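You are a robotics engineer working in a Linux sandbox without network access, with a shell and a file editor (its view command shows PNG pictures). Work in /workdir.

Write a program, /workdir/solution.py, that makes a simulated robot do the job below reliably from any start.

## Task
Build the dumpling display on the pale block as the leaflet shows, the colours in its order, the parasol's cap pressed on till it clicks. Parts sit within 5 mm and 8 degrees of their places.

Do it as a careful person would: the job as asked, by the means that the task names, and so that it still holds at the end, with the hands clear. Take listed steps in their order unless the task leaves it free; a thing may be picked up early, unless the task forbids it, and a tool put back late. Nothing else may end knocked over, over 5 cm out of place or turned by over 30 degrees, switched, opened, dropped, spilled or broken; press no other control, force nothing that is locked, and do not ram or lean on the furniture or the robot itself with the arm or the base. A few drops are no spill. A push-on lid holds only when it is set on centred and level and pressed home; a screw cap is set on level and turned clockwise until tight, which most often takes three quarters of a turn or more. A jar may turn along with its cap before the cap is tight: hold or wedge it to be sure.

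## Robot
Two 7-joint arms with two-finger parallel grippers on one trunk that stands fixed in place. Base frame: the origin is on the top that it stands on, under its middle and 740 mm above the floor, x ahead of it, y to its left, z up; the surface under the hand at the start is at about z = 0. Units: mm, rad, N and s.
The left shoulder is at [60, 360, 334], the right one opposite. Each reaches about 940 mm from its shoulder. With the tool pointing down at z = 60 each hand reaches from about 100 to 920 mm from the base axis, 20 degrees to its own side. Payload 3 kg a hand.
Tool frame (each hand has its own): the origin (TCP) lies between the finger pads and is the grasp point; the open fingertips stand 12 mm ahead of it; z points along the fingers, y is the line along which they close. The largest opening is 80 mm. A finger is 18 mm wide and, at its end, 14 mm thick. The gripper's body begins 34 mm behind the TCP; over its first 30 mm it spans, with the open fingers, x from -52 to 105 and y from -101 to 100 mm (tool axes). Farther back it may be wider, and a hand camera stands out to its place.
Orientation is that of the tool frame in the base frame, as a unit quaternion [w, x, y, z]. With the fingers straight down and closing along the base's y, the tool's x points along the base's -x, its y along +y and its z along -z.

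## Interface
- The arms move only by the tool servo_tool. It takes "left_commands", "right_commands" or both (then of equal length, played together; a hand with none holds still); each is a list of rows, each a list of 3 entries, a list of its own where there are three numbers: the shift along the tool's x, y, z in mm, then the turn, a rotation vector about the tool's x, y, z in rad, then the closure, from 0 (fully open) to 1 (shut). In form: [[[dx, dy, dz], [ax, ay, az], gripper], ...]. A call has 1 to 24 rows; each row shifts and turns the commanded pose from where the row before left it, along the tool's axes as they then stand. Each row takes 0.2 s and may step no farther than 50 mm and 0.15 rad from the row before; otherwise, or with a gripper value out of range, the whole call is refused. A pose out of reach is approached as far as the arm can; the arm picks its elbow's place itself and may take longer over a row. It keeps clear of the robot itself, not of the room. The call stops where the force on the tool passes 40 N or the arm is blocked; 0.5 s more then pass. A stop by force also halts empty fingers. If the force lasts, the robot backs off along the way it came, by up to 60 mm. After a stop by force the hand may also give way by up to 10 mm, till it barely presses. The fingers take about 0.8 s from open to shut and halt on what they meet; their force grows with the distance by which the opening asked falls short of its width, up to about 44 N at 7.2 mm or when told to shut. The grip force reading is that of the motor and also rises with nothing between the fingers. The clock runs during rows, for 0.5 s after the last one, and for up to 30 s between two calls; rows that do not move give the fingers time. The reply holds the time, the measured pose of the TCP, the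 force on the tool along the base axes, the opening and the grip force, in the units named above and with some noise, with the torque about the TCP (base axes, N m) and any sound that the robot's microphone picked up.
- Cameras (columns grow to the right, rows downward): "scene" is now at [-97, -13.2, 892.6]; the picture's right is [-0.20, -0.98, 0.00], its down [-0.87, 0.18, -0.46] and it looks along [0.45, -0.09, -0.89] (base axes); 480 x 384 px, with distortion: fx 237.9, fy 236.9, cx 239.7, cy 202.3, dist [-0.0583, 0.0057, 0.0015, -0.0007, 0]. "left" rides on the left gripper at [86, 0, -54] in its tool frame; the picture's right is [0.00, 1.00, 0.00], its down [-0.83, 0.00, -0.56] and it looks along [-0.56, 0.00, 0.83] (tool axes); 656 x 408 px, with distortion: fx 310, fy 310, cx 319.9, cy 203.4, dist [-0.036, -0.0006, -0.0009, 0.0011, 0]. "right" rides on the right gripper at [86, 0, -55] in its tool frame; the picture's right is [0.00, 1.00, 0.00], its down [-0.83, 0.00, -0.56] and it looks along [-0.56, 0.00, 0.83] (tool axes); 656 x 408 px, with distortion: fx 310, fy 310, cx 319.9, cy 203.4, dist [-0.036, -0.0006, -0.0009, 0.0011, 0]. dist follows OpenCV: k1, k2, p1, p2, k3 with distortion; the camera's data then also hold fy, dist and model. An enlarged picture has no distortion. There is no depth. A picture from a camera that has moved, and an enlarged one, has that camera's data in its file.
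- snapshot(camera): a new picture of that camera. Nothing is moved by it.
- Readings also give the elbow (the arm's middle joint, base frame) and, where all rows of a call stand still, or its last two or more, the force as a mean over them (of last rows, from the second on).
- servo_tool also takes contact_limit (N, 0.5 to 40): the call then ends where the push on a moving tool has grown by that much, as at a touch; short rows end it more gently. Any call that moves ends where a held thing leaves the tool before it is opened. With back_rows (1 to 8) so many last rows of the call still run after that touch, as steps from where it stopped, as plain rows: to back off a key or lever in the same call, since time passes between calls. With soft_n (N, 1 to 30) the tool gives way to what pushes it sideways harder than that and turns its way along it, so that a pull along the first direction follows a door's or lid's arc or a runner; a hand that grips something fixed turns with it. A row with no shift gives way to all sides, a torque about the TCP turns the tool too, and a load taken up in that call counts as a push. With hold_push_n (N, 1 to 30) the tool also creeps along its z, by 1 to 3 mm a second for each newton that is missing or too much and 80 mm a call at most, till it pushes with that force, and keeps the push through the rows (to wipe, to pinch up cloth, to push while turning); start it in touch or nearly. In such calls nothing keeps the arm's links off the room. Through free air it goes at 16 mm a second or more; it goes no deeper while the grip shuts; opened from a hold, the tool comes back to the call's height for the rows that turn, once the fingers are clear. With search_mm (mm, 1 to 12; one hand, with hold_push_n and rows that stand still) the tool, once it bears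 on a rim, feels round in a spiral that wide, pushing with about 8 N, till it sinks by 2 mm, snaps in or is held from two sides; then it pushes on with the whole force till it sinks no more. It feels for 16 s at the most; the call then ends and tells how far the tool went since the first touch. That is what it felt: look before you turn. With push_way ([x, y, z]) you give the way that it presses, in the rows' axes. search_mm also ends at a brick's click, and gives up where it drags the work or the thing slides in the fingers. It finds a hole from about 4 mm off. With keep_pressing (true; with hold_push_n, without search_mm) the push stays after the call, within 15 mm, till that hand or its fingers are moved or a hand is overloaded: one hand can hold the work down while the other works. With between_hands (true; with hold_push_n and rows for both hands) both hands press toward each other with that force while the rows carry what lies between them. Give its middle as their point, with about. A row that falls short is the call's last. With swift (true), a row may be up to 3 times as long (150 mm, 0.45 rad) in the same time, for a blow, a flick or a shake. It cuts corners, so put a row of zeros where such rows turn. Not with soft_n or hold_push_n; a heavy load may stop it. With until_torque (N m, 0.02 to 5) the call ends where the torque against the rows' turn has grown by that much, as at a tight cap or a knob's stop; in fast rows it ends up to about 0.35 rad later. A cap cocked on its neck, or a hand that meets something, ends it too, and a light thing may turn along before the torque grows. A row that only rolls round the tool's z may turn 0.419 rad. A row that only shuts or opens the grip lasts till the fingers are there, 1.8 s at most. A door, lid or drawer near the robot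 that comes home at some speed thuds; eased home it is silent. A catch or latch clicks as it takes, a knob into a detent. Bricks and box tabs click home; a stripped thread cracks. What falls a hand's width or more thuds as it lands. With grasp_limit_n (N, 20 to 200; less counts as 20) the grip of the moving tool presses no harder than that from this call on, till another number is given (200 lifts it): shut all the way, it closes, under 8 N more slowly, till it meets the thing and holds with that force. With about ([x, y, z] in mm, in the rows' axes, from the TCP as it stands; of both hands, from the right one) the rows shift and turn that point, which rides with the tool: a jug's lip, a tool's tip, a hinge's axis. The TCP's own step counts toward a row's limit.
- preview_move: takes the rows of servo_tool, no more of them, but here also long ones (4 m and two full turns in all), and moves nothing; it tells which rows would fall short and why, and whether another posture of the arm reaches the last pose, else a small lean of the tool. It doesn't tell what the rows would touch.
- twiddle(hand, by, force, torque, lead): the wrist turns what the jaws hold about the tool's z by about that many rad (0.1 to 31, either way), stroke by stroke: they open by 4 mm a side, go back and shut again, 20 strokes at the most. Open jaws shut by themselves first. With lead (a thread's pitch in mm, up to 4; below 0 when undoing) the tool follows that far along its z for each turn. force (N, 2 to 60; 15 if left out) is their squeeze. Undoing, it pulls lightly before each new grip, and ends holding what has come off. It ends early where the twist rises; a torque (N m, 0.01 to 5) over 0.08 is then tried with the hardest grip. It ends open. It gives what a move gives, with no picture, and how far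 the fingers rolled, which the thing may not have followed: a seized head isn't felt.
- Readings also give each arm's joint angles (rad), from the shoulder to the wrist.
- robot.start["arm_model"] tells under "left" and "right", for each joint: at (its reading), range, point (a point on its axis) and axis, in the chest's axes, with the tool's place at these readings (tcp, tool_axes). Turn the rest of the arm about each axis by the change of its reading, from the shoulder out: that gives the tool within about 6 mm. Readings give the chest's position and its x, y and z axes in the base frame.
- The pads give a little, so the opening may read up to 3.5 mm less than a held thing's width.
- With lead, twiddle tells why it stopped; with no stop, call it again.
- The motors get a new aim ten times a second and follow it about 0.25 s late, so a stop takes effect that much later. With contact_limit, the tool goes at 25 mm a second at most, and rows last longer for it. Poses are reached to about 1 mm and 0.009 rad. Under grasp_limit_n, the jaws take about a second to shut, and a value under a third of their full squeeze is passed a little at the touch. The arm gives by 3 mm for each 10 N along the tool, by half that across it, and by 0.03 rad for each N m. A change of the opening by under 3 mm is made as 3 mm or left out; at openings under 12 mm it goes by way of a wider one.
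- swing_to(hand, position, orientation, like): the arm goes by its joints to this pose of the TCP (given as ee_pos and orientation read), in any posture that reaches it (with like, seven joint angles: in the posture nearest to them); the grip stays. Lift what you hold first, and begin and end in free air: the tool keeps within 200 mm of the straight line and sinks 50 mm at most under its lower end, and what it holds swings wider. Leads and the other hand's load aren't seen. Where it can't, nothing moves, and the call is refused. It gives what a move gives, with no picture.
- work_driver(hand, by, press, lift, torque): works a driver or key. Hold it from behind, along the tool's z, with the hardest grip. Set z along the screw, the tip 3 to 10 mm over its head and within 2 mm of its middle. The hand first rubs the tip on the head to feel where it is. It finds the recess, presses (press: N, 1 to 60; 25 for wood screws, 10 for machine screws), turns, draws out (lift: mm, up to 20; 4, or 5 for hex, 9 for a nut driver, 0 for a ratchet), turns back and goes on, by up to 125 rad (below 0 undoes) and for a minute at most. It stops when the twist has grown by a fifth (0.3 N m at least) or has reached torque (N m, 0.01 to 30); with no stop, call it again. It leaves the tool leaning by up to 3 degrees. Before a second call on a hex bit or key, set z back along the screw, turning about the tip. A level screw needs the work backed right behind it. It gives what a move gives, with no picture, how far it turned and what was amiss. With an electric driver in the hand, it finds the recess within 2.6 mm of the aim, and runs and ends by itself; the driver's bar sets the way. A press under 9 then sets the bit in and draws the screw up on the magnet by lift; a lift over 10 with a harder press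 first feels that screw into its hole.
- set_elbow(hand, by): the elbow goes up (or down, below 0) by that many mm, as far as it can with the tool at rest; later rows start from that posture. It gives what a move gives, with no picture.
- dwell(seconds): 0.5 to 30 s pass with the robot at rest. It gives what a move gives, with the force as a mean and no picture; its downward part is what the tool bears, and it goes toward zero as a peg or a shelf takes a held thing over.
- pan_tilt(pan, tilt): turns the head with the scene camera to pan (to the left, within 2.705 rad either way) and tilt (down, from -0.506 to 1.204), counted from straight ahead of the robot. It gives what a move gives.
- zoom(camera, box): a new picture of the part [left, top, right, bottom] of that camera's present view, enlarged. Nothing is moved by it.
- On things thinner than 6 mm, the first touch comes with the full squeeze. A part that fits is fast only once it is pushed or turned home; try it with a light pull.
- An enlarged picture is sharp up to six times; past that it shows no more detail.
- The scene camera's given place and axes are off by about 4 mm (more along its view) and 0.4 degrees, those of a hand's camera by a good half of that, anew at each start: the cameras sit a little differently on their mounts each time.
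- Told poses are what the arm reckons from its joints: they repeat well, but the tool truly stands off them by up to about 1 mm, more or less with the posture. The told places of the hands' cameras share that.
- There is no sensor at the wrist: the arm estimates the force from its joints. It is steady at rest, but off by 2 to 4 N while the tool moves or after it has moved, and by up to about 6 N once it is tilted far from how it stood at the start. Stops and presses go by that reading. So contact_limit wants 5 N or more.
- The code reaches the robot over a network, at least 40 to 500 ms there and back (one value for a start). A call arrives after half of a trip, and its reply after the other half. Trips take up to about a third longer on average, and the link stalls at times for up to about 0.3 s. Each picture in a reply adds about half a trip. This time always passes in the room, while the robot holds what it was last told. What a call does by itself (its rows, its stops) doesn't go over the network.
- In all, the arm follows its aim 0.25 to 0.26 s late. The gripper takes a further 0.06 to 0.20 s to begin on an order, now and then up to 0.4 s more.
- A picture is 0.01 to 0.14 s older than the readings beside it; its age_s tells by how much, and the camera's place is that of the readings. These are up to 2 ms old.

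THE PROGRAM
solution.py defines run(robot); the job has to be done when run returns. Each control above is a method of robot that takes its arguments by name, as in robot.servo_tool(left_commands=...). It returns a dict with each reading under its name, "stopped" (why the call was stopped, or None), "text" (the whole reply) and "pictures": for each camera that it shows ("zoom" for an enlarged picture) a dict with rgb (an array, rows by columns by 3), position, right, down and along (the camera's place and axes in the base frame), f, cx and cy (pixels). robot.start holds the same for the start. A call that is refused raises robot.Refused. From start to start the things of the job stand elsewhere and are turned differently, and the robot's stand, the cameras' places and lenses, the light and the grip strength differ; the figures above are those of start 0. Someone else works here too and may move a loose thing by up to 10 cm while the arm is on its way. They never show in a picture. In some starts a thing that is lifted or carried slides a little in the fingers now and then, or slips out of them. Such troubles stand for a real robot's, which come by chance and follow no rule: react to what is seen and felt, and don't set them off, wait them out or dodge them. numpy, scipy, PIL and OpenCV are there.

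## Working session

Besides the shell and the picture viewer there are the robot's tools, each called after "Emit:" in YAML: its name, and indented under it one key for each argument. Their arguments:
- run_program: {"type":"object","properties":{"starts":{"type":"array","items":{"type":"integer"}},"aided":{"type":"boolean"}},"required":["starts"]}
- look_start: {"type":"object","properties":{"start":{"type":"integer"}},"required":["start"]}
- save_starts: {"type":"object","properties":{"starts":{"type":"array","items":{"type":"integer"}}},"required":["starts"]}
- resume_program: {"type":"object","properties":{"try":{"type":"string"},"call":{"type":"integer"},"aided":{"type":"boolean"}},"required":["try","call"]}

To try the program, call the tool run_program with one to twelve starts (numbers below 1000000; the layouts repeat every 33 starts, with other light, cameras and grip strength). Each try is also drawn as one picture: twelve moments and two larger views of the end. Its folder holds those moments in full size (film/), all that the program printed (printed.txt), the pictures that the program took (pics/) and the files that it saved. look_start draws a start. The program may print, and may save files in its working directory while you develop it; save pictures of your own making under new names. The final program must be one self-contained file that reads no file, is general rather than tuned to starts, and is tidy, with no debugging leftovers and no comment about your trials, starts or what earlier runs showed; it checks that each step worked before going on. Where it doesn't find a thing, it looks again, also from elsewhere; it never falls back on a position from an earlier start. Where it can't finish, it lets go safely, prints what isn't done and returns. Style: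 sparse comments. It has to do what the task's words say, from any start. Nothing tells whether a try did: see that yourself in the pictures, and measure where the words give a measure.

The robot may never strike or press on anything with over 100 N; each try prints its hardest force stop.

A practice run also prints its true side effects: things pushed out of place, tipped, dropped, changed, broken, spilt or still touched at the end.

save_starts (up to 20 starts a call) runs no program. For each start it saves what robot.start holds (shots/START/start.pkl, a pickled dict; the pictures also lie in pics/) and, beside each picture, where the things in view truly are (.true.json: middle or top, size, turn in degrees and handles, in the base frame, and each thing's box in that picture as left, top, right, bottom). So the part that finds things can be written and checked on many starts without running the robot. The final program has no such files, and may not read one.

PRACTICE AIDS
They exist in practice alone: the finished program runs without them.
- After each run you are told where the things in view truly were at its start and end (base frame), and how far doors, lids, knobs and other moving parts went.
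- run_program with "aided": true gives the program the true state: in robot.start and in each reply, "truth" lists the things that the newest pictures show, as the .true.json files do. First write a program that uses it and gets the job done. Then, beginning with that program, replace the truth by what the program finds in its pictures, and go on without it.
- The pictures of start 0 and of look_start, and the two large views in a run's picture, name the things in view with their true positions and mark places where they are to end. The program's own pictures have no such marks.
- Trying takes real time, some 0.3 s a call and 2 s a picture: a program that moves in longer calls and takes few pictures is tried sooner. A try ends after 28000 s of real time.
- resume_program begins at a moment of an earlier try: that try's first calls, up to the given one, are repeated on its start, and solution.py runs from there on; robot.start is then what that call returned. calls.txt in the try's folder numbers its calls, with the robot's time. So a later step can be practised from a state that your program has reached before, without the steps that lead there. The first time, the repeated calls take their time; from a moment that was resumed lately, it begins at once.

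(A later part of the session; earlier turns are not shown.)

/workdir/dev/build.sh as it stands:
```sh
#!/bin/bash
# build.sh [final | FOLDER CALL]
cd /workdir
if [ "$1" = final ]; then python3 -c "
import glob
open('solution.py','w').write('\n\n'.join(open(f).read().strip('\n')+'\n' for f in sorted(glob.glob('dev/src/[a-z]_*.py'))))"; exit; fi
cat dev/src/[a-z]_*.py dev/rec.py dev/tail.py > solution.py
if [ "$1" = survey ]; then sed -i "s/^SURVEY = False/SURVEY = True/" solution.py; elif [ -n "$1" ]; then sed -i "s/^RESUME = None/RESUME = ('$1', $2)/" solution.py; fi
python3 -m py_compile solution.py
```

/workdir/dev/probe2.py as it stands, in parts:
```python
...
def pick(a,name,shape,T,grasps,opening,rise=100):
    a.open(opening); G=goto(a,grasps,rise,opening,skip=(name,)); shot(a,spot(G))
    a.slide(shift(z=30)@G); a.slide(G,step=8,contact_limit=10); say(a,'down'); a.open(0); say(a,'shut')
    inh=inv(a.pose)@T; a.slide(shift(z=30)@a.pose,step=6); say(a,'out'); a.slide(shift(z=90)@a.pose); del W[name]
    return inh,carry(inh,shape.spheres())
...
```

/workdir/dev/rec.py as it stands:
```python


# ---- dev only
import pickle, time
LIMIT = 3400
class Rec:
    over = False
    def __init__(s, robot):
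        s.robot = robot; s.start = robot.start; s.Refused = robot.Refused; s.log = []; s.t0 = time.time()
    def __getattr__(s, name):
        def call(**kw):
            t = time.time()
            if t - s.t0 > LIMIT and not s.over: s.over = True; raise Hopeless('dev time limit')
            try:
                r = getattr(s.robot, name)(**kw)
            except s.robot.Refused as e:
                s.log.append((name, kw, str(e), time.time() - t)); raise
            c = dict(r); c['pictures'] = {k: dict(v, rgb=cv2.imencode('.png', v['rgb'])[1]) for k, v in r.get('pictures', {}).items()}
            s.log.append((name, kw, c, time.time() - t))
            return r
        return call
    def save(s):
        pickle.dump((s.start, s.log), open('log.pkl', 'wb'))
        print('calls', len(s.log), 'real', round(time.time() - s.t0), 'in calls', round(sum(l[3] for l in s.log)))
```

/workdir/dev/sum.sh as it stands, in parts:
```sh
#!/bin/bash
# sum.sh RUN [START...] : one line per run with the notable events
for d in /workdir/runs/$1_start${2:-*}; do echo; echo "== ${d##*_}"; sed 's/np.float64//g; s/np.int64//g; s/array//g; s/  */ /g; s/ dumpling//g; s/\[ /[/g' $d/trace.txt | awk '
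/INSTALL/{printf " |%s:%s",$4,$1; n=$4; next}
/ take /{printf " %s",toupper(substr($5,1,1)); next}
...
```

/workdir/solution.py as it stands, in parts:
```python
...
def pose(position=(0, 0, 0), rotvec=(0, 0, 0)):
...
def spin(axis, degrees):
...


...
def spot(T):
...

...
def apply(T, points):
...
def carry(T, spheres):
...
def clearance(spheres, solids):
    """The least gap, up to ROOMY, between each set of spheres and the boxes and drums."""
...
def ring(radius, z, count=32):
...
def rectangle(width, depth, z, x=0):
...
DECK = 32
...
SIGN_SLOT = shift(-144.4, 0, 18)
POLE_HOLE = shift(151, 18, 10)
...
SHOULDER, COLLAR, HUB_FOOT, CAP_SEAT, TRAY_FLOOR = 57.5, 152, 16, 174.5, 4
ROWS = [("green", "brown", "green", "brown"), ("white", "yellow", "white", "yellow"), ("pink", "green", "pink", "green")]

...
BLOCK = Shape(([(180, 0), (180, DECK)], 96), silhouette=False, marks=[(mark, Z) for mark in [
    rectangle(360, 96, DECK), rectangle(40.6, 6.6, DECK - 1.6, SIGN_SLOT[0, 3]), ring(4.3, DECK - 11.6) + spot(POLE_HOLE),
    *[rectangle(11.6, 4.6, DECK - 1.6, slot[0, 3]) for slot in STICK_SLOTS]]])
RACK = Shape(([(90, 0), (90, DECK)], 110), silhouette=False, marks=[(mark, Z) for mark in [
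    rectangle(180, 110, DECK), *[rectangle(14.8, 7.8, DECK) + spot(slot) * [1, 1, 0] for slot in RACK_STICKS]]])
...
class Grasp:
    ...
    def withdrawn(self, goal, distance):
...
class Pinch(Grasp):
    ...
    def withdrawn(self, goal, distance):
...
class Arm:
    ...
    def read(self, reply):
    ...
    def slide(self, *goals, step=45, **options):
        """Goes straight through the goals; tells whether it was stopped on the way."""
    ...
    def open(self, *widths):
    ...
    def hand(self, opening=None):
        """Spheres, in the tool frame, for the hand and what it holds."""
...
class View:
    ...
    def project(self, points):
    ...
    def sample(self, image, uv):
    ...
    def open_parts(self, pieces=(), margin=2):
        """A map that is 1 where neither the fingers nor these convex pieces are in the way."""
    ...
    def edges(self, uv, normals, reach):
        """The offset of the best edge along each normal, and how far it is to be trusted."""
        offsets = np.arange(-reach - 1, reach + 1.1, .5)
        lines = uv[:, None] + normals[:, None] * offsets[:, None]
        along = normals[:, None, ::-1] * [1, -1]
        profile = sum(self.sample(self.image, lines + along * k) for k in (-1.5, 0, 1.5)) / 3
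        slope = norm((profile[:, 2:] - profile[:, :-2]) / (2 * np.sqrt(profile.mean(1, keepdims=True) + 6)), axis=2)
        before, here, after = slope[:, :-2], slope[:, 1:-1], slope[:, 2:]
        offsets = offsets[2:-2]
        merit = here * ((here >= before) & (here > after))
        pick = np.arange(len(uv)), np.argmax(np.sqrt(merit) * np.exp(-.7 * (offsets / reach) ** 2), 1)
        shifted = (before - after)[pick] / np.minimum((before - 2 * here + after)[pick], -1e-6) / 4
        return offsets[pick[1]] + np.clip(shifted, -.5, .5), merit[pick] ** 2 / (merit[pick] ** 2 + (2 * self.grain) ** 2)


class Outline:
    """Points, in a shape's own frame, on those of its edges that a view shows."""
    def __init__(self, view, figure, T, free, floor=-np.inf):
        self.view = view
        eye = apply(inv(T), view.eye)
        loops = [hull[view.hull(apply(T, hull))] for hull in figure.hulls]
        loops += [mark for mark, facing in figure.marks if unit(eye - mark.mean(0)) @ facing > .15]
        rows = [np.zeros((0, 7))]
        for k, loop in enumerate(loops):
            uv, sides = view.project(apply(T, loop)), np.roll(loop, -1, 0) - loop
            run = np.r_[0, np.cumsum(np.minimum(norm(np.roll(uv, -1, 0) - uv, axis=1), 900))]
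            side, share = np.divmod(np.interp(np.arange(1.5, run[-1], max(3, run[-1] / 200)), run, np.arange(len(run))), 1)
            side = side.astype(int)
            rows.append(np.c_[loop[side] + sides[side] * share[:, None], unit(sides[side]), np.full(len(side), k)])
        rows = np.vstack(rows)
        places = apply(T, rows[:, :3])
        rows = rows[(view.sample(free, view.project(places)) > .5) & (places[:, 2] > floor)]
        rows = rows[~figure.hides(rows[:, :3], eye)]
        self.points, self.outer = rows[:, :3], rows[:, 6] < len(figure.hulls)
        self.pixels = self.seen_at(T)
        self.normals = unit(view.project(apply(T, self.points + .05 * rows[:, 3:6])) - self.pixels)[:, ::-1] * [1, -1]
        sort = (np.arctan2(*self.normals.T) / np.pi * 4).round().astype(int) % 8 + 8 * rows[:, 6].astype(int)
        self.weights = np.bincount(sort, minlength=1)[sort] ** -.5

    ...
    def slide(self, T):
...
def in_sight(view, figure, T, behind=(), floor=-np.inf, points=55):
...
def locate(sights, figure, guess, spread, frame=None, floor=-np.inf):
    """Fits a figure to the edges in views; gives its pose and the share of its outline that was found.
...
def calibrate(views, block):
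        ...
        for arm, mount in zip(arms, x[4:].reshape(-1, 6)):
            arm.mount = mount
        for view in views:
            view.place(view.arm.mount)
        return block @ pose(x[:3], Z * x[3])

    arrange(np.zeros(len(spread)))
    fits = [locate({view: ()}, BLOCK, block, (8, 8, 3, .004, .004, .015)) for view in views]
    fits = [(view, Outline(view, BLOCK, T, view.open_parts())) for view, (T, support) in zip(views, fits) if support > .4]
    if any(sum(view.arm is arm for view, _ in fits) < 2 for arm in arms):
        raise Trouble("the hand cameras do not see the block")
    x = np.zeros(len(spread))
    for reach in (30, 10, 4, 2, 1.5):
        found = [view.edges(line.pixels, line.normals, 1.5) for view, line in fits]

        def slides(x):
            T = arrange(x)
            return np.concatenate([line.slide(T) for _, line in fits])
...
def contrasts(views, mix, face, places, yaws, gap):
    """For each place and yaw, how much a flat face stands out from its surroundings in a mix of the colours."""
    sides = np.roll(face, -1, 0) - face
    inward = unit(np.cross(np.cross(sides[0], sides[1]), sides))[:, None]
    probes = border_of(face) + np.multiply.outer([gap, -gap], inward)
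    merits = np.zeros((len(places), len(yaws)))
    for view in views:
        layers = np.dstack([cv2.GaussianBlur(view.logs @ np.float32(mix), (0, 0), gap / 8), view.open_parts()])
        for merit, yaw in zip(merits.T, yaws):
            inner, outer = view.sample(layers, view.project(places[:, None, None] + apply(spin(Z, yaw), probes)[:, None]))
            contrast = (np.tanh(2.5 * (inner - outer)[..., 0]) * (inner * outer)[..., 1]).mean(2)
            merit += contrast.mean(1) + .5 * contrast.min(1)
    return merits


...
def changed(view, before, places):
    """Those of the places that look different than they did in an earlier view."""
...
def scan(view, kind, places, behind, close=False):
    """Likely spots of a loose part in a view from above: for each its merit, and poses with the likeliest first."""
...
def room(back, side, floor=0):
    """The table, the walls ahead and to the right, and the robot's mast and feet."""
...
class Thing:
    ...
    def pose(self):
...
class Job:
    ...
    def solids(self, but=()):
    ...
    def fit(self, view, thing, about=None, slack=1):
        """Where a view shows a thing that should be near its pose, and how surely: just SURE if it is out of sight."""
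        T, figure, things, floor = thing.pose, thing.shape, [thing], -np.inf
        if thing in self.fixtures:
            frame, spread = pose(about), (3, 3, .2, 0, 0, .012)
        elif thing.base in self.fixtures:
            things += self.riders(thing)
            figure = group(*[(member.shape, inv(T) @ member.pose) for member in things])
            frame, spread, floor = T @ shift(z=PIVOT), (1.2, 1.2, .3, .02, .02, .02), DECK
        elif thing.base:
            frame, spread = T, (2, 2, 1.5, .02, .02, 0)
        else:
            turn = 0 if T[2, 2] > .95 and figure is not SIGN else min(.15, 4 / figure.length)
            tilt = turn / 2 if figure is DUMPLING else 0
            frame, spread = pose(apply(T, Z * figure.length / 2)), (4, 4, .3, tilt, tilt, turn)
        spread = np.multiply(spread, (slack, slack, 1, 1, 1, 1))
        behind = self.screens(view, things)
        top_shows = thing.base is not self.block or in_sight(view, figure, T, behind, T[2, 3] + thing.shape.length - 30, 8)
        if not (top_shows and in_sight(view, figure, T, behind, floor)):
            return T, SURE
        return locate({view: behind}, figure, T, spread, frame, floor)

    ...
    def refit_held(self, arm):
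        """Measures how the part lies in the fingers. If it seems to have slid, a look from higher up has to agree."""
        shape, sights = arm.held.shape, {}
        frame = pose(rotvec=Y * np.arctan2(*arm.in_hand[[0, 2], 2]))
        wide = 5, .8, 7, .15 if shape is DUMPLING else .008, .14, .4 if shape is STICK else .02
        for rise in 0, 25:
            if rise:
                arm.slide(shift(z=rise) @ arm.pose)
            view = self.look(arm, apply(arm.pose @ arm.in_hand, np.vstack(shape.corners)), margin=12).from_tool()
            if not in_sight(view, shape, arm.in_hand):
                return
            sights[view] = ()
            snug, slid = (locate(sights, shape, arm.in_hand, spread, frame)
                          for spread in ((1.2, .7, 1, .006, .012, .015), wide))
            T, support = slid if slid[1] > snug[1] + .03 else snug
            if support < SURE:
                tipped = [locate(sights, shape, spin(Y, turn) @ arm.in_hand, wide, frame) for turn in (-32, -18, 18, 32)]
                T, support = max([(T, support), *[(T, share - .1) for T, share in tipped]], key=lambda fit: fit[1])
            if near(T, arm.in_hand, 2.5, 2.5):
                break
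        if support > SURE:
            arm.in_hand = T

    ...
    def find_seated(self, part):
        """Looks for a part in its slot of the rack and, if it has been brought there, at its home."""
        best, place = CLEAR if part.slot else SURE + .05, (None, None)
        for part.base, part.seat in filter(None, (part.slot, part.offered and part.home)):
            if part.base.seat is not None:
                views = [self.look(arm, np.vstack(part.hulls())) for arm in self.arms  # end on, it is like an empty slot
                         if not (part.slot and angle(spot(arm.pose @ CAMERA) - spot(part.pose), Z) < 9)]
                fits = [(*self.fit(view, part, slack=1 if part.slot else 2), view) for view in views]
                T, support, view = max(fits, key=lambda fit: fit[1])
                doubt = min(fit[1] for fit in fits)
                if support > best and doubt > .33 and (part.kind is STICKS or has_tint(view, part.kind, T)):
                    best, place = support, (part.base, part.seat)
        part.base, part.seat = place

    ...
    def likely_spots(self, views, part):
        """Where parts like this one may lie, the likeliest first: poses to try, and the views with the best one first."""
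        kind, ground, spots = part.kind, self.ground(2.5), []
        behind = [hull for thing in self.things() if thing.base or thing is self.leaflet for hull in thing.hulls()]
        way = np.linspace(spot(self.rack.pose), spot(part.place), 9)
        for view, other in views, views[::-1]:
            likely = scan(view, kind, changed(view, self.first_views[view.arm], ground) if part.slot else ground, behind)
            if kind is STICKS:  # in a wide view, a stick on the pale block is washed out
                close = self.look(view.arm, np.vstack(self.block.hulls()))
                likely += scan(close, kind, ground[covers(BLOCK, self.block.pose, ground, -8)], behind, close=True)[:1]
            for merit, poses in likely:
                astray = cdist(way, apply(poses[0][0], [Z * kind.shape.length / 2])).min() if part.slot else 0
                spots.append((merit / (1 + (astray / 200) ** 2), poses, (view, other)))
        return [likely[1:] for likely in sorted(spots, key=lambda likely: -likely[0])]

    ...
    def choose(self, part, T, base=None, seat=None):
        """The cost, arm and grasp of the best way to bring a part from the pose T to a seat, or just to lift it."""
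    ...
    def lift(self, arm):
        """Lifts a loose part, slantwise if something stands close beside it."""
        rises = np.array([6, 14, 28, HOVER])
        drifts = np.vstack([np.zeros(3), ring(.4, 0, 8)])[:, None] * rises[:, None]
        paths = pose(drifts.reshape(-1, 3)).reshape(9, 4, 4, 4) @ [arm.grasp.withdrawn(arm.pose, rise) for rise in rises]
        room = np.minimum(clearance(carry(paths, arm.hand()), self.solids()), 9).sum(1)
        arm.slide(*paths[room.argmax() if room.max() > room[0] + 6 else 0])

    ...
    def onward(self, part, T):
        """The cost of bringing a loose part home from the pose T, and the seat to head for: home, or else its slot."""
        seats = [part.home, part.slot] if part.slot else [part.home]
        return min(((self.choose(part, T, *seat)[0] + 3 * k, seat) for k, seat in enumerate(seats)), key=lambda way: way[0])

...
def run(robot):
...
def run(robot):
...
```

```bash
cd /workdir; cp -r dev/src dev/src_1200; python3 - <<'EOF'
from dev.ed import *
rep(B,'''ROWS = [("green", "brown", "green", "brown"), ("white", "yellow", "white", "yellow"), ("pink", "green", "pink", "green")]''',
'''ROWS = [("green", "brown", "green", "brown"),  # as on the leaflet: bottom row first, each from the sign's end
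        ("white", "yellow", "white", "yellow"),
        ("pink", "green", "pink", "green")]''')
rep(B,'''    rectangle(360, 96, DECK), rectangle(40.6, 6.6, DECK - 1.6, SIGN_SLOT[0, 3]), ring(4.3, DECK - 11.6) + spot(POLE_HOLE),
    *[rectangle''','''    rectangle(360, 96, DECK), rectangle(40.6, 6.6, DECK - 1.6, SIGN_SLOT[0, 3]),
    ring(4.3, DECK - 11.6) + spot(POLE_HOLE),
    *[rectangle''')
rep(E_,'''        return offsets[pick[1]] + np.clip(shifted, -.5, .5), merit[pick] ** 2 / (merit[pick] ** 2 + (2 * self.grain) ** 2)''',
'''        trust = merit[pick] ** 2 / (merit[pick] ** 2 + (2 * self.grain) ** 2)
        return offsets[pick[1]] + np.clip(shifted, -.5, .5), trust''')
rep(E_,'''            side, share = np.divmod(np.interp(np.arange(1.5, run[-1], max(3, run[-1] / 200)), run, np.arange(len(run))), 1)''',
'''            stations = np.arange(1.5, run[-1], max(3, run[-1] / 200))
            side, share = np.divmod(np.interp(stations, run, np.arange(len(run))), 1)''')
rep(E_,'''    fits = [(view, Outline(view, BLOCK, T, view.open_parts())) for view, (T, support) in zip(views, fits) if support > .4]''',
'''    fits = [(view, Outline(view, BLOCK, T, view.open_parts()))
            for view, (T, support) in zip(views, fits) if support > .4]''')
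rep(F,'''            inner, outer = view.sample(layers, view.project(places[:, None, None] + apply(spin(Z, yaw), probes)[:, None]))''',
'''            pixels = view.project(places[:, None, None] + apply(spin(Z, yaw), probes)[:, None])
            inner, outer = view.sample(layers, pixels)''')
rep(G,'''        top_shows = thing.base is not self.block or in_sight(view, figure, T, behind, T[2, 3] + thing.shape.length - 30, 8)''',
'''        top = T[2, 3] + thing.shape.length - 30
        top_shows = thing.base is not self.block or in_sight(view, figure, T, behind, top, 8)''')
rep(G,'''                tipped = [locate(sights, shape, spin(Y, turn) @ arm.in_hand, wide, frame) for turn in (-32, -18, 18, 32)]''',
'''                tipped = [locate(sights, shape, spin(Y, tip) @ arm.in_hand, wide, frame) for tip in (-32, -18, 18, 32)]''')
rep(G,'''for arm in self.arms  # end on, it is like an empty slot''','''for arm in self.arms  # end on, it's like an empty slot''')
rep(G,'''"""Where parts like this one may lie, the likeliest first: poses to try, and the views with the best one first."""''',
'''"""Where parts like this one may lie, the likeliest first: poses to try, and the views, the best one first."""''')
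rep(G,'''            likely = scan(view, kind, changed(view, self.first_views[view.arm], ground) if part.slot else ground, behind)''',
'''            places = changed(view, self.first_views[view.arm], ground) if part.slot else ground
            likely = scan(view, kind, places, behind)''')
rep(G,'''        paths = pose(drifts.reshape(-1, 3)).reshape(9, 4, 4, 4) @ [arm.grasp.withdrawn(arm.pose, rise) for rise in rises]''',
'''        straight = [arm.grasp.withdrawn(arm.pose, rise) for rise in rises]
        paths = pose(drifts.reshape(-1, 3)).reshape(9, 4, 4, 4) @ straight''')
rep(G,'''        return min(((self.choose(part, T, *seat)[0] + 3 * k, seat) for k, seat in enumerate(seats)), key=lambda way: way[0])''',
'''        ways = [(self.choose(part, T, *seat)[0] + 3 * k, seat) for k, seat in enumerate(seats)]
        return min(ways, key=lambda way: way[0])''')
# the name "room" in lift hides the function
rep(G,'''        room = np.minimum(clearance(carry(paths, arm.hand()), self.solids()), 9).sum(1)
        arm.slide(*paths[room.argmax() if room.max() > room[0] + 6 else 0])''','''        space = np.minimum(clearance(carry(paths, arm.hand()), self.solids()), 9).sum(1)
        arm.slide(*paths[space.argmax() if space.max() > space[0] + 6 else 0])''')
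EOF
awk 'length>120{print FILENAME": "FNR}' dev/src/*.py; dev/build.sh final; python3 - <<'EOF'
import ast,collections,re
s=open('/workdir/solution.py').read(); t=ast.parse(s)
names=collections.Counter(re.findall(r'[A-Za-z_]\w*',s))
defs=set()
for n in ast.walk(t):
    if isinstance(n,(ast.FunctionDef,ast.ClassDef)): defs.add(n.name)
    if isinstance(n,ast.Name) and isinstance(n.ctx,ast.Store): defs.add(n.id)
    if isinstance(n,ast.Attribute) and isinstance(n.ctx,ast.Store): defs.add(n.attr)
    if isinstance(n,ast.alias): defs.add((n.asname or n.name))
    if isinstance(n,ast.arg): defs.add(n.arg)
print([d for d in defs if names[d]<2], len(s.splitlines()))
EOF
dev/build.sh
```

```text
[] 1865
```

Emit:
run_program:
  starts: [210,211,212,213,214,216,217,219]

```text
start 210: the program ran to its end; ended at 859 s after 527 calls; force stops 0; side effects: none; picture: runs/054_start210/film.png
truly, at the start (base frame, mm): bamboo stick middle [357.0, -285.0, 85.0], turned -81.0 degrees; bamboo stick middle [364.0, -329.0, 85.0], turned -81.0 degrees; bamboo stick middle [371.0, -374.0, 85.0], turned -81.0 degrees; bamboo stick middle [378.0, -418.0, 85.0], turned -81.0 degrees; green dumpling middle [382.0, 281.0, 18.0], turned -84.0 degrees; white dumpling middle [499.0, 356.0, 18.0], turned -84.0 degrees; pink dumpling middle [307.0, 398.0, 18.0], turned -84.0 degrees; brown dumpling middle [444.0, 287.0, 18.0], turned -84.0 degrees; yellow dumpling middle [369.0, 404.0, 18.0], turned -84.0 degrees; green dumpling middle [431.0, 411.0, 18.0], turned -84.0 degrees; green dumpling middle [314.0, 336.0, 18.0], turned -84.0 degrees; white dumpling middle [437.0, 349.0, 18.0], turned -84.0 degrees; pink dumpling middle [506.0, 294.0, 18.0], turned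 -84.0 degrees; brown dumpling middle [321.0, 274.0, 18.0], turned -84.0 degrees; yellow dumpling middle [492.0, 417.0, 18.0], turned -84.0 degrees; green dumpling middle [376.0, 342.0, 18.0], turned -84.0 degrees
truly, at the end (base frame, mm): bamboo stick middle [358.0, 93.0, 85.0], turned -90.0 degrees; bamboo stick middle [360.0, 38.0, 85.0], turned -90.0 degrees; bamboo stick middle [361.0, -17.0, 85.0], turned -90.0 degrees; bamboo stick middle [360.0, -72.0, 85.0], turned -90.0 degrees; green dumpling middle [360.0, -72.0, 135.0], turned -69.0 degrees; white dumpling middle [356.0, 94.0, 108.0], turned -159.0 degrees; pink dumpling middle [362.0, -17.0, 135.0], turned -49.0 degrees; brown dumpling middle [360.0, 38.0, 81.0], turned 172.0 degrees; yellow dumpling middle [359.0, -72.0, 108.0], turned -69.0 degrees; green dumpling middle [357.0, 93.0, 81.0], turned -174.0 degrees; green dumpling middle [361.0, -17.0, 81.0], turned -130.0 degrees; white dumpling middle [361.0, -17.0, 108.0], turned 156.0 degrees; pink dumpling middle [357.0, 93.0, 135.0], turned -129.0 degrees; brown dumpling middle [359.0, -72.0, 81.0], turned -84.0 degrees; yellow dumpling middle [360.0, 38.0, 108.0], turned 171.0 degrees; green dumpling middle [361.0, 38.0, 135.0], turned -159.0 degrees
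yellow dumpling: the yellow dumpling is not where it was
heard 498 snap
calls 527 real 1813 in calls 1436
robot time 856

start 211: the program ran to its end; ended at 1007 s after 510 calls; force stops 0; side effects: none; picture: runs/054_start211/film.png
truly, at the start (base frame, mm): bamboo stick middle [371.0, -262.0, 85.0], turned -75.0 degrees; bamboo stick middle [383.0, -306.0, 85.0], turned -75.0 degrees; bamboo stick middle [394.0, -349.0, 85.0], turned -75.0 degrees; bamboo stick middle [405.0, -393.0, 85.0], turned -75.0 degrees; green dumpling middle [277.0, 311.0, 18.0], turned -112.0 degrees; white dumpling middle [415.0, 322.0, 18.0], turned -112.0 degrees; pink dumpling middle [266.0, 449.0, 18.0], turned -112.0 degrees; brown dumpling middle [335.0, 288.0, 18.0], turned -112.0 degrees; yellow dumpling middle [324.0, 426.0, 18.0], turned -112.0 degrees; green dumpling middle [381.0, 402.0, 18.0], turned -112.0 degrees; green dumpling middle [243.0, 392.0, 18.0], turned -112.0 degrees; white dumpling middle [358.0, 345.0, 18.0], turned -112.0 degrees; pink dumpling middle [392.0, 264.0, 18.0], turned -112.0 degrees; brown dumpling middle [220.0, 334.0, 18.0], turned -112.0 degrees; yellow dumpling middle [439.0, 379.0, 18.0], turned -112.0 degrees; green dumpling middle [300.0, 368.0, 18.0], turned -112.0 degrees
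truly, at the end (base frame, mm): bamboo stick middle [360.0, -17.0, 85.0], turned 90.0 degrees; bamboo stick middle [360.0, -72.0, 85.0], turned -90.0 degrees; green dumpling middle [361.0, 37.0, 135.0], turned 173.0 degrees; white dumpling middle [361.0, 93.0, 108.0], turned -158.0 degrees; pink dumpling middle [361.0, -17.0, 135.0], turned -140.0 degrees; brown dumpling middle [360.0, 38.0, 81.0], turned 157.0 degrees; yellow dumpling middle [360.0, 38.0, 108.0], turned 23.0 degrees; green dumpling middle [360.0, -17.0, 81.0], turned 143.0 degrees; green dumpling middle [360.0, -71.0, 135.0], turned 174.0 degrees; white dumpling middle [360.0, -17.0, 108.0], turned -158.0 degrees; pink dumpling middle [360.0, 94.0, 135.0], turned -157.0 degrees; brown dumpling middle [360.0, -72.0, 81.0], turned -127.0 degrees; yellow dumpling middle [360.0, -72.0, 108.0], turned -22.0 degrees; green dumpling middle [361.0, 93.0, 81.0], turned -158.0 degrees; blue sign middle [360.0, 150.0, 63.0], turned -90.0 degrees; parasol pole middle [378.0, -147.0, 102.0], turned -75.0 degrees
pink dumpling: the pink dumpling is not where it was
heard 457 snap
calls 510 real 1923 in calls 1553
robot time 1005

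start 212: the program ran to its end; ended at 806 s after 493 calls; force stops 0; side effects: none; picture: runs/054_start212/film.png
truly, at the start (base frame, mm): bamboo stick middle [334.0, -322.0, 85.0], turned -94.0 degrees; bamboo stick middle [331.0, -367.0, 85.0], turned -94.0 degrees; bamboo stick middle [328.0, -412.0, 85.0], turned -94.0 degrees; bamboo stick middle [325.0, -457.0, 85.0], turned -94.0 degrees; green dumpling middle [323.0, 157.0, 18.0], turned -85.0 degrees; white dumpling middle [442.0, 230.0, 18.0], turned -85.0 degrees; pink dumpling middle [251.0, 275.0, 18.0], turned -85.0 degrees; brown dumpling middle [385.0, 163.0, 18.0], turned -85.0 degrees; yellow dumpling middle [313.0, 281.0, 18.0], turned -85.0 degrees; green dumpling middle [374.0, 286.0, 18.0], turned -85.0 degrees; green dumpling middle [256.0, 214.0, 18.0], turned -85.0 degrees; white dumpling middle [380.0, 224.0, 18.0], turned -85.0 degrees; pink dumpling middle [447.0, 168.0, 18.0], turned -85.0 degrees; brown dumpling middle [262.0, 152.0, 18.0], turned -85.0 degrees; yellow dumpling middle [436.0, 291.0, 18.0], turned -85.0 degrees; green dumpling middle [318.0, 219.0, 18.0], turned -85.0 degrees
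truly, at the end (base frame, mm): bamboo stick middle [360.0, -7.0, 85.0], turned -90.0 degrees; bamboo stick middle [360.0, -62.0, 85.0], turned -90.0 degrees; bamboo stick middle [360.0, -117.0, 85.0], turned -90.0 degrees; bamboo stick middle [360.0, -172.0, 85.0], turned -90.0 degrees; green dumpling middle [360.0, -172.0, 135.0], turned -85.0 degrees; white dumpling middle [360.0, -7.0, 108.0], turned -176.0 degrees; pink dumpling middle [360.0, -117.0, 135.0], turned -55.0 degrees; brown dumpling middle [359.0, -172.0, 81.0], turned 169.0 degrees; yellow dumpling middle [361.0, -62.0, 108.0], turned -70.0 degrees; green dumpling middle [360.0, -62.0, 135.0], turned -85.0 degrees; green dumpling middle [360.0, -117.0, 81.0], turned -85.0 degrees; white dumpling middle [361.0, -117.0, 108.0], turned -131.0 degrees; pink dumpling middle [359.0, -7.0, 135.0], turned -100.0 degrees; brown dumpling middle [361.0, -62.0, 81.0], turned -99.0 degrees; yellow dumpling middle [359.0, -172.0, 108.0], turned 170.0 degrees; green dumpling middle [360.0, -7.0, 81.0], turned -100.0 degrees
yellow dumpling: the yellow dumpling is not where it was
heard 478 snap
calls 493 real 1709 in calls 1363
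robot time 797

start 213: the program ran to its end; ended at 778 s after 456 calls; force stops 0; side effects: none; picture: runs/054_start213/film.png
truly, at the start (base frame, mm): green dumpling middle [313.0, 185.0, 18.0], turned -95.0 degrees; white dumpling middle [442.0, 235.0, 18.0], turned -95.0 degrees; pink dumpling middle [262.0, 314.0, 18.0], turned -95.0 degrees; brown dumpling middle [374.0, 179.0, 18.0], turned -95.0 degrees; yellow dumpling middle [324.0, 308.0, 18.0], turned -95.0 degrees; green dumpling middle [385.0, 303.0, 18.0], turned -95.0 degrees; green dumpling middle [256.0, 252.0, 18.0], turned -95.0 degrees; white dumpling middle [380.0, 241.0, 18.0], turned -95.0 degrees; pink dumpling middle [436.0, 174.0, 18.0], turned -95.0 degrees; brown dumpling middle [251.0, 190.0, 18.0], turned -95.0 degrees; yellow dumpling middle [447.0, 297.0, 18.0], turned -95.0 degrees; green dumpling middle [318.0, 246.0, 18.0], turned -95.0 degrees; blue sign middle [414.0, -345.0, 63.0], turned -81.0 degrees; parasol pole middle [429.0, -436.0, 102.0], turned -81.0 degrees; parasol canopy middle [326.0, -585.0, 19.0], turned -87.0 degrees; display leaflet middle [614.0, -119.0, 133.0], turned -90.0 degrees
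truly, at the end (base frame, mm): bamboo stick middle [358.0, -7.0, 85.0], turned -90.0 degrees; bamboo stick middle [358.0, -62.0, 85.0], turned -90.0 degrees; bamboo stick middle [359.0, -117.0, 85.0], turned -90.0 degrees; bamboo stick middle [362.0, -172.0, 85.0], turned -90.0 degrees; green dumpling middle [357.0, -62.0, 135.0], turned -115.0 degrees; white dumpling middle [358.0, -7.0, 108.0], turned -109.0 degrees; pink dumpling middle [356.0, -7.0, 135.0], turned -49.0 degrees; brown dumpling middle [359.0, -62.0, 81.0], turned -94.0 degrees; yellow dumpling middle [359.0, -62.0, 108.0], turned 176.0 degrees; green dumpling middle [363.0, -172.0, 135.0], turned 174.0 degrees; green dumpling middle [359.0, -7.0, 81.0], turned -139.0 degrees; white dumpling middle [358.0, -117.0, 108.0], turned -140.0 degrees; pink dumpling middle [358.0, -117.0, 135.0], turned 176.0 degrees; brown dumpling middle [361.0, -172.0, 81.0], turned -92.0 degrees; yellow dumpling middle [362.0, -172.0, 108.0], turned -171.0 degrees; green dumpling middle [360.0, -117.0, 81.0], turned -124.0 degrees
green dumpling: the green dumpling is not where it was
heard 441 snap
calls 456 real 1615 in calls 1250
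robot time 770

start 214: the program ran to its end; ended at 1008 s after 494 calls; force stops 0; side effects: none; picture: runs/054_start214/film.png
truly, at the start (base frame, mm): bamboo stick middle [405.0, -391.0, 85.0], turned -73.0 degrees; bamboo stick middle [419.0, -434.0, 85.0], turned -73.0 degrees; bamboo stick middle [432.0, -477.0, 85.0], turned -73.0 degrees; bamboo stick middle [446.0, -520.0, 85.0], turned -73.0 degrees; green dumpling middle [320.0, 189.0, 18.0], turned -79.0 degrees; white dumpling middle [430.0, 273.0, 18.0], turned -79.0 degrees; pink dumpling middle [236.0, 299.0, 18.0], turned -79.0 degrees; brown dumpling middle [381.0, 200.0, 18.0], turned -79.0 degrees; yellow dumpling middle [297.0, 310.0, 18.0], turned -79.0 degrees; green dumpling middle [358.0, 322.0, 18.0], turned -79.0 degrees; green dumpling middle [248.0, 238.0, 18.0], turned -79.0 degrees; white dumpling middle [369.0, 261.0, 18.0], turned -79.0 degrees; pink dumpling middle [442.0, 212.0, 18.0], turned -79.0 degrees; brown dumpling middle [259.0, 177.0, 18.0], turned -79.0 degrees; yellow dumpling middle [418.0, 334.0, 18.0], turned -79.0 degrees; green dumpling middle [308.0, 250.0, 18.0], turned -79.0 degrees
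truly, at the end (base frame, mm): bamboo stick middle [360.0, -7.0, 85.0], turned -90.0 degrees; green dumpling middle [359.0, -62.0, 135.0], turned -94.0 degrees; white dumpling middle [360.0, -6.0, 108.0], turned 16.0 degrees; pink dumpling middle [360.0, -7.0, 135.0], turned -34.0 degrees; brown dumpling middle [361.0, -62.0, 81.0], turned -172.0 degrees; yellow dumpling middle [359.0, -171.0, 108.0], turned -94.0 degrees; green dumpling middle [360.0, -172.0, 135.0], turned -79.0 degrees; green dumpling middle [360.0, -7.0, 81.0], turned -107.0 degrees; white dumpling middle [360.0, -117.0, 108.0], turned -134.0 degrees; pink dumpling middle [359.0, -117.0, 135.0], turned -34.0 degrees; brown dumpling middle [360.0, -172.0, 81.0], turned -79.0 degrees; yellow dumpling middle [361.0, -62.0, 108.0], turned -109.0 degrees; green dumpling middle [360.0, -117.0, 81.0], turned -109.0 degrees; blue sign middle [360.0, 50.0, 63.0], turned -90.0 degrees; parasol pole middle [378.0, -247.0, 102.0], turned -60.0 degrees; parasol canopy middle [378.0, -248.0, 165.0], turned -105.0 degrees
cap: the fingers did not get the cap
cap: the fingers did not get the cap
cap: the fingers did not get the cap
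cap: the fingers did not get the cap
cap: the fingers did not get the cap
cap: the fingers did not get the cap
cap: the cap is not where it was
cap: the fingers did not get the cap
cap: the fingers did not get the cap
Stopped: the cap could not be put in its place. Not done: cap
calls 494 real 2139 in calls 1592
robot time 1008

start 216: the program ran to its end; ended at 842 s after 504 calls; force stops 0; side effects: none; picture: runs/054_start216/film.png
truly, at the start (base frame, mm): bamboo stick middle [351.0, -262.0, 85.0], turned -93.0 degrees; bamboo stick middle [349.0, -307.0, 85.0], turned -93.0 degrees; bamboo stick middle [346.0, -352.0, 85.0], turned -93.0 degrees; bamboo stick middle [344.0, -397.0, 85.0], turned -93.0 degrees; green dumpling middle [377.0, 293.0, 18.0], turned -86.0 degrees; white dumpling middle [496.0, 365.0, 18.0], turned -86.0 degrees; pink dumpling middle [305.0, 412.0, 18.0], turned -86.0 degrees; brown dumpling middle [438.0, 298.0, 18.0], turned -86.0 degrees; yellow dumpling middle [367.0, 417.0, 18.0], turned -86.0 degrees; green dumpling middle [429.0, 422.0, 18.0], turned -86.0 degrees; green dumpling middle [310.0, 350.0, 18.0], turned -86.0 degrees; white dumpling middle [434.0, 360.0, 18.0], turned -86.0 degrees; pink dumpling middle [500.0, 303.0, 18.0], turned -86.0 degrees; brown dumpling middle [315.0, 289.0, 18.0], turned -86.0 degrees; yellow dumpling middle [491.0, 426.0, 18.0], turned -86.0 degrees; green dumpling middle [372.0, 355.0, 18.0], turned -86.0 degrees
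truly, at the end (base frame, mm): bamboo stick middle [360.0, -72.0, 85.0], turned -90.0 degrees; green dumpling middle [361.0, -72.0, 135.0], turned -86.0 degrees; white dumpling middle [362.0, -17.0, 108.0], turned -135.0 degrees; pink dumpling middle [362.0, -18.0, 135.0], turned -51.0 degrees; brown dumpling middle [361.0, 38.0, 81.0], turned 163.0 degrees; yellow dumpling middle [361.0, 38.0, 108.0], turned 138.0 degrees; green dumpling middle [359.0, 93.0, 81.0], turned 166.0 degrees; green dumpling middle [362.0, -17.0, 81.0], turned 169.0 degrees; white dumpling middle [358.0, 93.0, 108.0], turned -178.0 degrees; pink dumpling middle [357.0, 94.0, 135.0], turned -146.0 degrees; brown dumpling middle [359.0, -72.0, 81.0], turned -99.0 degrees; yellow dumpling middle [359.0, -72.0, 108.0], turned -175.0 degrees; green dumpling middle [360.0, 38.0, 135.0], turned -161.0 degrees; blue sign middle [360.0, 150.0, 63.0], turned -90.0 degrees; parasol pole middle [378.0, -147.0, 102.0], turned -60.0 degrees; parasol canopy middle [378.0, -147.0, 165.0], turned 132.0 degrees
pink dumpling: the pink dumpling is not where it was
cap: the right arm was stopped on its way
heard 489 snap
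calls 504 real 1705 in calls 1279
robot time 834

start 217: the program ran to its end; ended at 810 s after 459 calls; force stops 0; side effects: none; picture: runs/054_start217/film.png
truly, at the start (base frame, mm): bamboo stick middle [418.0, -400.0, 85.0], turned -81.0 degrees; green dumpling middle [234.0, 282.0, 18.0], turned -103.0 degrees; white dumpling middle [368.0, 315.0, 18.0], turned -103.0 degrees; brown dumpling middle [294.0, 268.0, 18.0], turned -103.0 degrees; yellow dumpling middle [261.0, 403.0, 18.0], turned -103.0 degrees; green dumpling middle [322.0, 389.0, 18.0], turned -103.0 degrees; green dumpling middle [187.0, 356.0, 18.0], turned -103.0 degrees; white dumpling middle [308.0, 329.0, 18.0], turned -103.0 degrees; pink dumpling middle [355.0, 254.0, 18.0], turned -103.0 degrees; brown dumpling middle [173.0, 296.0, 18.0], turned -103.0 degrees; yellow dumpling middle [382.0, 375.0, 18.0], turned -103.0 degrees; green dumpling middle [248.0, 342.0, 18.0], turned -103.0 degrees; blue sign middle [465.0, -277.0, 63.0], turned -81.0 degrees; parasol pole middle [479.0, -367.0, 102.0], turned -81.0 degrees; parasol canopy middle [272.0, -269.0, 19.0], turned 10.0 degrees; parasol cap middle [462.0, -83.0, 8.0], turned 95.0 degrees
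truly, at the end (base frame, mm): bamboo stick middle [361.0, -72.0, 85.0], turned -90.0 degrees; green dumpling middle [359.0, -17.0, 81.0], turned -118.0 degrees; white dumpling middle [358.0, -17.0, 108.0], turned -178.0 degrees; pink dumpling middle [357.0, -17.0, 135.0], turned -162.0 degrees; brown dumpling middle [361.0, 38.0, 81.0], turned -43.0 degrees; yellow dumpling middle [361.0, 38.0, 108.0], turned -178.0 degrees; green dumpling middle [362.0, 38.0, 135.0], turned 168.0 degrees; green dumpling middle [363.0, -72.0, 135.0], turned -103.0 degrees; white dumpling middle [356.0, 93.0, 108.0], turned -90.0 degrees; pink dumpling middle [356.0, 93.0, 135.0], turned -178.0 degrees; brown dumpling middle [361.0, -72.0, 81.0], turned 166.0 degrees; yellow dumpling middle [362.0, -72.0, 108.0], turned -88.0 degrees; green dumpling middle [357.0, 93.0, 81.0], turned -135.0 degrees; blue sign middle [360.0, 150.0, 63.0], turned -90.0 degrees; parasol pole middle [378.0, -147.0, 102.0], turned -45.0 degrees; parasol canopy middle [378.0, -146.0, 165.0], turned 25.0 degrees
brown dumpling: the fingers did not get the brown dumpling
brown dumpling: no room for the left hand
green dumpling: the green dumpling is not where it was
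heard 444 snap
calls 459 real 1692 in calls 1286
robot time 801

start 219: the program ran to its end; ended at 777 s after 447 calls; force stops 0; side effects: none; picture: runs/054_start219/film.png
truly, at the start (base frame, mm): bamboo stick middle [389.0, -262.0, 85.0], turned -119.0 degrees; bamboo stick middle [368.0, -301.0, 85.0], turned -119.0 degrees; bamboo stick middle [346.0, -341.0, 85.0], turned -119.0 degrees; bamboo stick middle [324.0, -380.0, 85.0], turned -119.0 degrees; green dumpling middle [258.0, 284.0, 18.0], turned -106.0 degrees; white dumpling middle [394.0, 309.0, 18.0], turned -106.0 degrees; brown dumpling middle [317.0, 267.0, 18.0], turned -106.0 degrees; yellow dumpling middle [292.0, 403.0, 18.0], turned -106.0 degrees; green dumpling middle [352.0, 386.0, 18.0], turned -106.0 degrees; green dumpling middle [215.0, 361.0, 18.0], turned -106.0 degrees; white dumpling middle [334.0, 327.0, 18.0], turned -106.0 degrees; pink dumpling middle [377.0, 250.0, 18.0], turned -106.0 degrees; brown dumpling middle [198.0, 301.0, 18.0], turned -106.0 degrees; yellow dumpling middle [411.0, 369.0, 18.0], turned -106.0 degrees; green dumpling middle [275.0, 344.0, 18.0], turned -106.0 degrees; blue sign middle [437.0, -311.0, 63.0], turned -119.0 degrees
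truly, at the end (base frame, mm): bamboo stick middle [360.0, 93.0, 85.0], turned -90.0 degrees; bamboo stick middle [360.0, 38.0, 85.0], turned -90.0 degrees; bamboo stick middle [360.0, -17.0, 85.0], turned 90.0 degrees; bamboo stick middle [360.0, -72.0, 85.0], turned -90.0 degrees; green dumpling middle [360.0, -18.0, 81.0], turned 164.0 degrees; white dumpling middle [360.0, 94.0, 108.0], turned -123.0 degrees; pink dumpling middle [359.0, -18.0, 135.0], turned -150.0 degrees; brown dumpling middle [359.0, 38.0, 81.0], turned -136.0 degrees; yellow dumpling middle [360.0, 38.0, 108.0], turned 30.0 degrees; green dumpling middle [360.0, 93.0, 81.0], turned -151.0 degrees; green dumpling middle [359.0, -72.0, 135.0], turned -165.0 degrees; white dumpling middle [361.0, -18.0, 108.0], turned -165.0 degrees; pink dumpling middle [359.0, 93.0, 135.0], turned -136.0 degrees; brown dumpling middle [360.0, -72.0, 81.0], turned -121.0 degrees; yellow dumpling middle [360.0, -72.0, 108.0], turned 119.0 degrees; green dumpling middle [360.0, 38.0, 135.0], turned 90.0 degrees
heard 432 snap
calls 447 real 1719 in calls 1323
robot time 769
```

```bash
cd /workdir; dev/sum.sh 054; awk '/INSTALL 19/{on=1} on' runs/054_start214/trace.txt | grep -v "fit block\|fixtures" | cut -c1-160 | head -70
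```

```text
== start210
 SURVEY R |0:59 R |1:80 R |2:100 R |3:118 R S22.7 S22.3 S22. S23.1 |4:178 L |5:195 L |6:211 R |7:231 L |8:247 L |9:263 L [265 grip the yellow is not where it was] SURVEY L |10:296 L |11:312 L |12:328 L b3.1 L b2.8 |13:355 L b1.0 |14:374 L b3.3 L b3.1 |15:402 L b0.6 |16:420 L |17:441 R |18:463 R b0.3 |19:480 R b0.4 b3.5 b3.5 b0.5 b1.0 b4.6 b4.6 |14:509 b4.5 R b1.9 b0.5 b0.8 b1.1 b0.8
== start211
 SURVEY |0:46 R |1:64 R S21.8 |2:94 R |3:115 R |4:136 R |5:153 L |6:170 L |7:186 R |8:203 L |9:219 L |10:235 L |11:252 L |12:267 L b2.5 |13:285 R b1.1 |14:304 L [307 grip the pink is not where it was] SURVEY R b1.3 b3.9 b3.6 b1.0 b1.1 b1.0 b1.6 |15:349 L b4.3 L b2.9 |16:376 L |17:397 R |18:419 R b0.8 |19:439 L b2.6 b4.1 b4.6 |12:465 b4.0 L b3.3 L b0.2 b0.7 b1.6 b1.1 b0.8 b4.3 b4.8 |15:494 b3.7 R b1.0 b0.3 b1.6
== start212
 SURVEY R |0:61 R |1:81 R |2:100 R |3:119 R |4:140 L |5:157 L |6:173 L |7:189 L |8:205 L |9:221 R |10:239 L |11:255 L [258 grip the yellow is not where it was] SURVEY L |12:288 L b0.1 |13:306 L b4.1 L b0.6 |14:333 L b0.5 |15:351 L b3.0 L b1.4 |16:378 L S13.8 S15.8 SLID@409(-3.6,-0.1,1.3;0.,-1.,-0.1) |17:416 R |18:435 R SLID@447(-3.1,0.3,-2.4;0.1,-6.7,0.1) b1.6 |19:461 R b0.9 b0.6 b0.6 b0.5 b0.5 b1.0 b0.3 b0.6 b1.1 b0.9 b0.8
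== start213
 SURVEY R |0:61 R |1:81 R |2:100 R |3:121 R |4:142 R |5:159 L |6:176 L |7:193 L |8:209 L |9:225 R |10:241 L |11:258 L |12:274 L b2.8 |13:292 L [295 grip the green is not where it was] SURVEY L b2.7 b3.4 b3.7 b3.0 b3.2 |14:329 L b2.7 |15:346 L b2.2 |16:364 R |17:387 R |18:407 R b1.3 |19:427 R b1.0 b3.5 b4.1 b2.8 b3.5 b1.9 b2.6 b3.9 b3.3 b1.1 b1.0
== start214
 SURVEY |0:44 R |1:64 R |2:84 R |3:104 R |4:125 R |5:142 L |6:161 L |7:177 L |8:193 L |9:209 L |10:225 L |11:244 L |12:260 L b1.0 |13:278 L b3.3 L b1.2 |14:305 L b0.6 |15:323 L b1.1 |16:341 R S14.5 |17:369 R |18:389 L b0.7 R [420 grip the fingers did not get the cap] |19:420 SURVEY R [434 grip the fingers did not get the cap] R [438 grip the fingers did not get the cap] R [443 grip the fingers did not get the cap] R [448 grip the fingers did not get the cap] R [455 grip the fingers did not get the cap] SURVEY R [474 grip the cap is not where it was] SURVEY R [488 grip the fingers did not get the cap] R [492 grip the fingers did not get the cap]
== start216
 SURVEY |0:51 R |1:69 R |2:87 R |3:107 R |4:128 L |5:145 L SLID@156(-0.5,1.2,-0.;-3.6,-0.,-0.3) |6:163 R |7:181 L |8:197 L |9:213 L |10:229 L |11:245 L |12:260 L [263 grip the pink is not where it was] SURVEY L b2.5 b2.5 b2.9 |13:302 L b0.6 |14:319 L b3.2 L b3.3 L b2.4 |15:355 L b3.8 L b2.0 |16:382 L |17:401 R |18:422 R b0.4 R b227.2 |19:457 R [465 swing the right arm was stopped on its way] [465 give the right arm was stopped on its way] [465 give the cap slipped out] SURVEY R b0.5 b3.0 b3.3 b0.3 b0.7 b2.2 b1.9 b0.9 b0.6 b0.3 b0.5
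== start217
 SURVEY R |0:65 R |1:85 R |2:102 R |3:119 R |4:138 R |5:155 L |6:172 R |7:189 L [194 grip the fingers did not get the brown] L ref [195 grip no room for the left hand] L |8:210 R |9:227 L |10:243 L |11:259 L |12:275 L b2.7 |13:293 L b2.8 |14:311 L b2.8 |15:329 L [332 grip the green is not where it was] SURVEY R b2.0 b3.3 b3.4 b2.3 b2.2 b3.3 b3.5 b2.6 b2.7 |16:369 L |17:391 R |18:413 R b0.7 |19:430 R b0.4 b3.8 b3.7 b2.3 b2.3 b3.5 b3.2 b2.6 b2.9 b0.2 b0.4
== start219
 SURVEY |0:45 R |1:63 R |2:81 R |3:100 R |4:117 L |5:137 R |6:155 R |7:171 R |8:187 L |9:204 L |10:219 L |11:235 L |12:251 L b0.7 |13:269 L b0.4 |14:287 L b3.5 L b0.4 |15:314 L b1.5 |16:332 R |17:354 R |18:374 L ref b2.9 R ref ref b225.4 |19:417 R b1.2 b1.4 b0.6 b0.1 b0.7 b1.7 b0.5 b1.1 b0.5 b1.3 b1.1
420 749s INSTALL 19 cap
420 749s SURVEY 1
428 756s   found cap (array([ 108.1, -445.4,    8. ]), array([ 0.9, -0.4,  0. ]))
428 756s  take cap right [ -0.    9.6  15.7 106.7 106.7 -34.7] at [ 108.1 -445.4    8. ]
432 773s    fit cap 0.89 d [-0.5 -2.1  0.2] [ 0.  -0.   0.5]
432 773s    fit cap 0.42 d [-2.2 -1.1 -0. ] [ 0.  -0.   0.5]
432 773s    fit cap 0.89 d [-0.5 -2.1  0.2] [ 0.  -0.   0.5]
433 777s    slide 9  off [ 2.3 -1.6  2.5] F [0.5, 2.6, 1.9] w 28.1 
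434 778s   !! grip the fingers did not get the cap
434 778s  take cap right [ -0.    9.6  15.7 106.7 106.7 -34.7] at [ 107.5 -447.5    8.1]
436 809s    fit cap 0.91 d [-0.1  0.4  0.2] [ 0.   0.  -0.1]
436 809s    fit cap 0.44 d [-1.9  1.2 -0. ] [ 0.   0.  -0.1]
436 809s    fit cap 0.91 d [-0.1  0.4  0.2] [ 0.   0.  -0.1]
437 813s    slide 9  off [ 2.2 -1.5  2.5] F [2.3, 0.1, 1.4] w 28.1 
438 814s   !! grip the fingers did not get the cap
438 814s  take cap right [ -1.4   8.6  15.2 103.6  94.2 -23. ] at [ 107.4 -447.1    8.3]
441 827s    fit cap 0.92 d [-0.2  0.1  0. ] [ 0.   0.  -0.1]
441 827s    fit cap 0.44 d [-1.3  0.7  0. ] [ 0.  -0.   0.2]
441 827s    fit cap 0.92 d [-0.2  0.1  0. ] [ 0.   0.  -0.1]
442 831s    slide 9  off [ 7.1 -5.7  6.8] F [-0.1, 0.7, 0.4] w 31.0 
443 832s   !! grip the fingers did not get the cap
443 832s  take cap right [ -0.    9.6  15.7 106.7 106.7 -34.7] at [ 107.2 -446.9    8.3]
446 864s    fit cap 0.90 d [ 0.1  0.1 -0. ] [0. 0. 0.]
446 864s    fit cap 0.35 d [-1.2  0.7 -0. ] [0. 0. 0.]
446 864s    fit cap 0.90 d [ 0.1  0.1 -0. ] [0. 0. 0.]
447 869s    slide 9  off [ 3.7 -1.4  2. ] F [1.7, 0.7, 1.7] w 28.1 
448 870s   !! grip the fingers did not get the cap
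448 870s  take cap right [ -1.5   9.6  15.5 105.5  96.9 -19.6] at [ 107.3 -446.9    8.3]
451 886s    fit cap 0.90 d [ 0.5 -0.1 -0. ] [ 0.   0.  -0.2]
451 886s    fit cap 0.42 d [ 0.4 -0.1 -0. ] [ 0.   0.  -0.1]
451 886s    fit cap 0.90 d [ 0.5 -0.1 -0. ] [ 0.   0.  -0.2]
452 890s    slide 9  off [ 0.2 -0.9  0.8] F [0.9, 0.2, 0.7] w 31.0 
455 894s   !! grip the fingers did not get the cap
455 894s SURVEY 1
468 901s   found cap (array([ 332.6, -278.9,    8. ]), array([-1.,  0.,  0.]))
469 937s  take cap right [  2.3   8.5  11.3  92.3 -40.6   6.5] at [ 332.6 -278.9    8. ]
474 953s    fit cap 0.26 d [-3.1  0.8 -0.1] [ 0.   0.  -4.7]
474 953s    fit cap 0.35 d [-0.1  5.4 -0. ] [  0.    0.  -24.8]
474 953s    fit cap 0.26 d [-3.1  0.8 -0.1] [ 0.   0.  -4.7]
474 953s   !! grip the cap is not where it was
474 953s SURVEY 1
482 970s   found cap (array([ 105.4, -444.8,    8. ]), array([ 0.7, -0.7,  0. ]))
482 970s  take cap right [ -0.    8.6  15.4 104.1 104.1 -37.9] at [ 105.4 -444.8    8. ]
486 991s    fit cap 0.93 d [-0.3  0.3  0.2] [ 0.  -0.  -0.5]
486 991s    fit cap 0.46 d [-1.5  1.1  0. ] [ 0.   0.  -0.5]
486 991s    fit cap 0.93 d [-0.3  0.3  0.2] [ 0.  -0.  -0.5]
487 994s    slide 9  off [ 7.6 -6.6  9. ] F [1.5, 1.2, 0.3] w 28.1 
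488 995s   !! grip the fingers did not get the cap
488 995s  take cap right [ -0.    8.6  15.4 104.1 104.1 -37.9] at [ 105.1 -444.5    8.2]
490 998s    fit cap 0.92 d [0.  0.2 0.1] [-0.  -0.   0.3]
490 998s    fit cap 0.41 d [-0.9  1.3 -0. ] [-0.  -0.   0.4]
490 998s    fit cap 0.92 d [0.  0.2 0.1] [-0.  -0.   0.3]
491 1002s    slide 9  off [ 7.4 -7.5  8. ] F [-0.4, 0.6, 1.4] w 28.1 
492 1003s   !! grip the fingers did not get the cap
```

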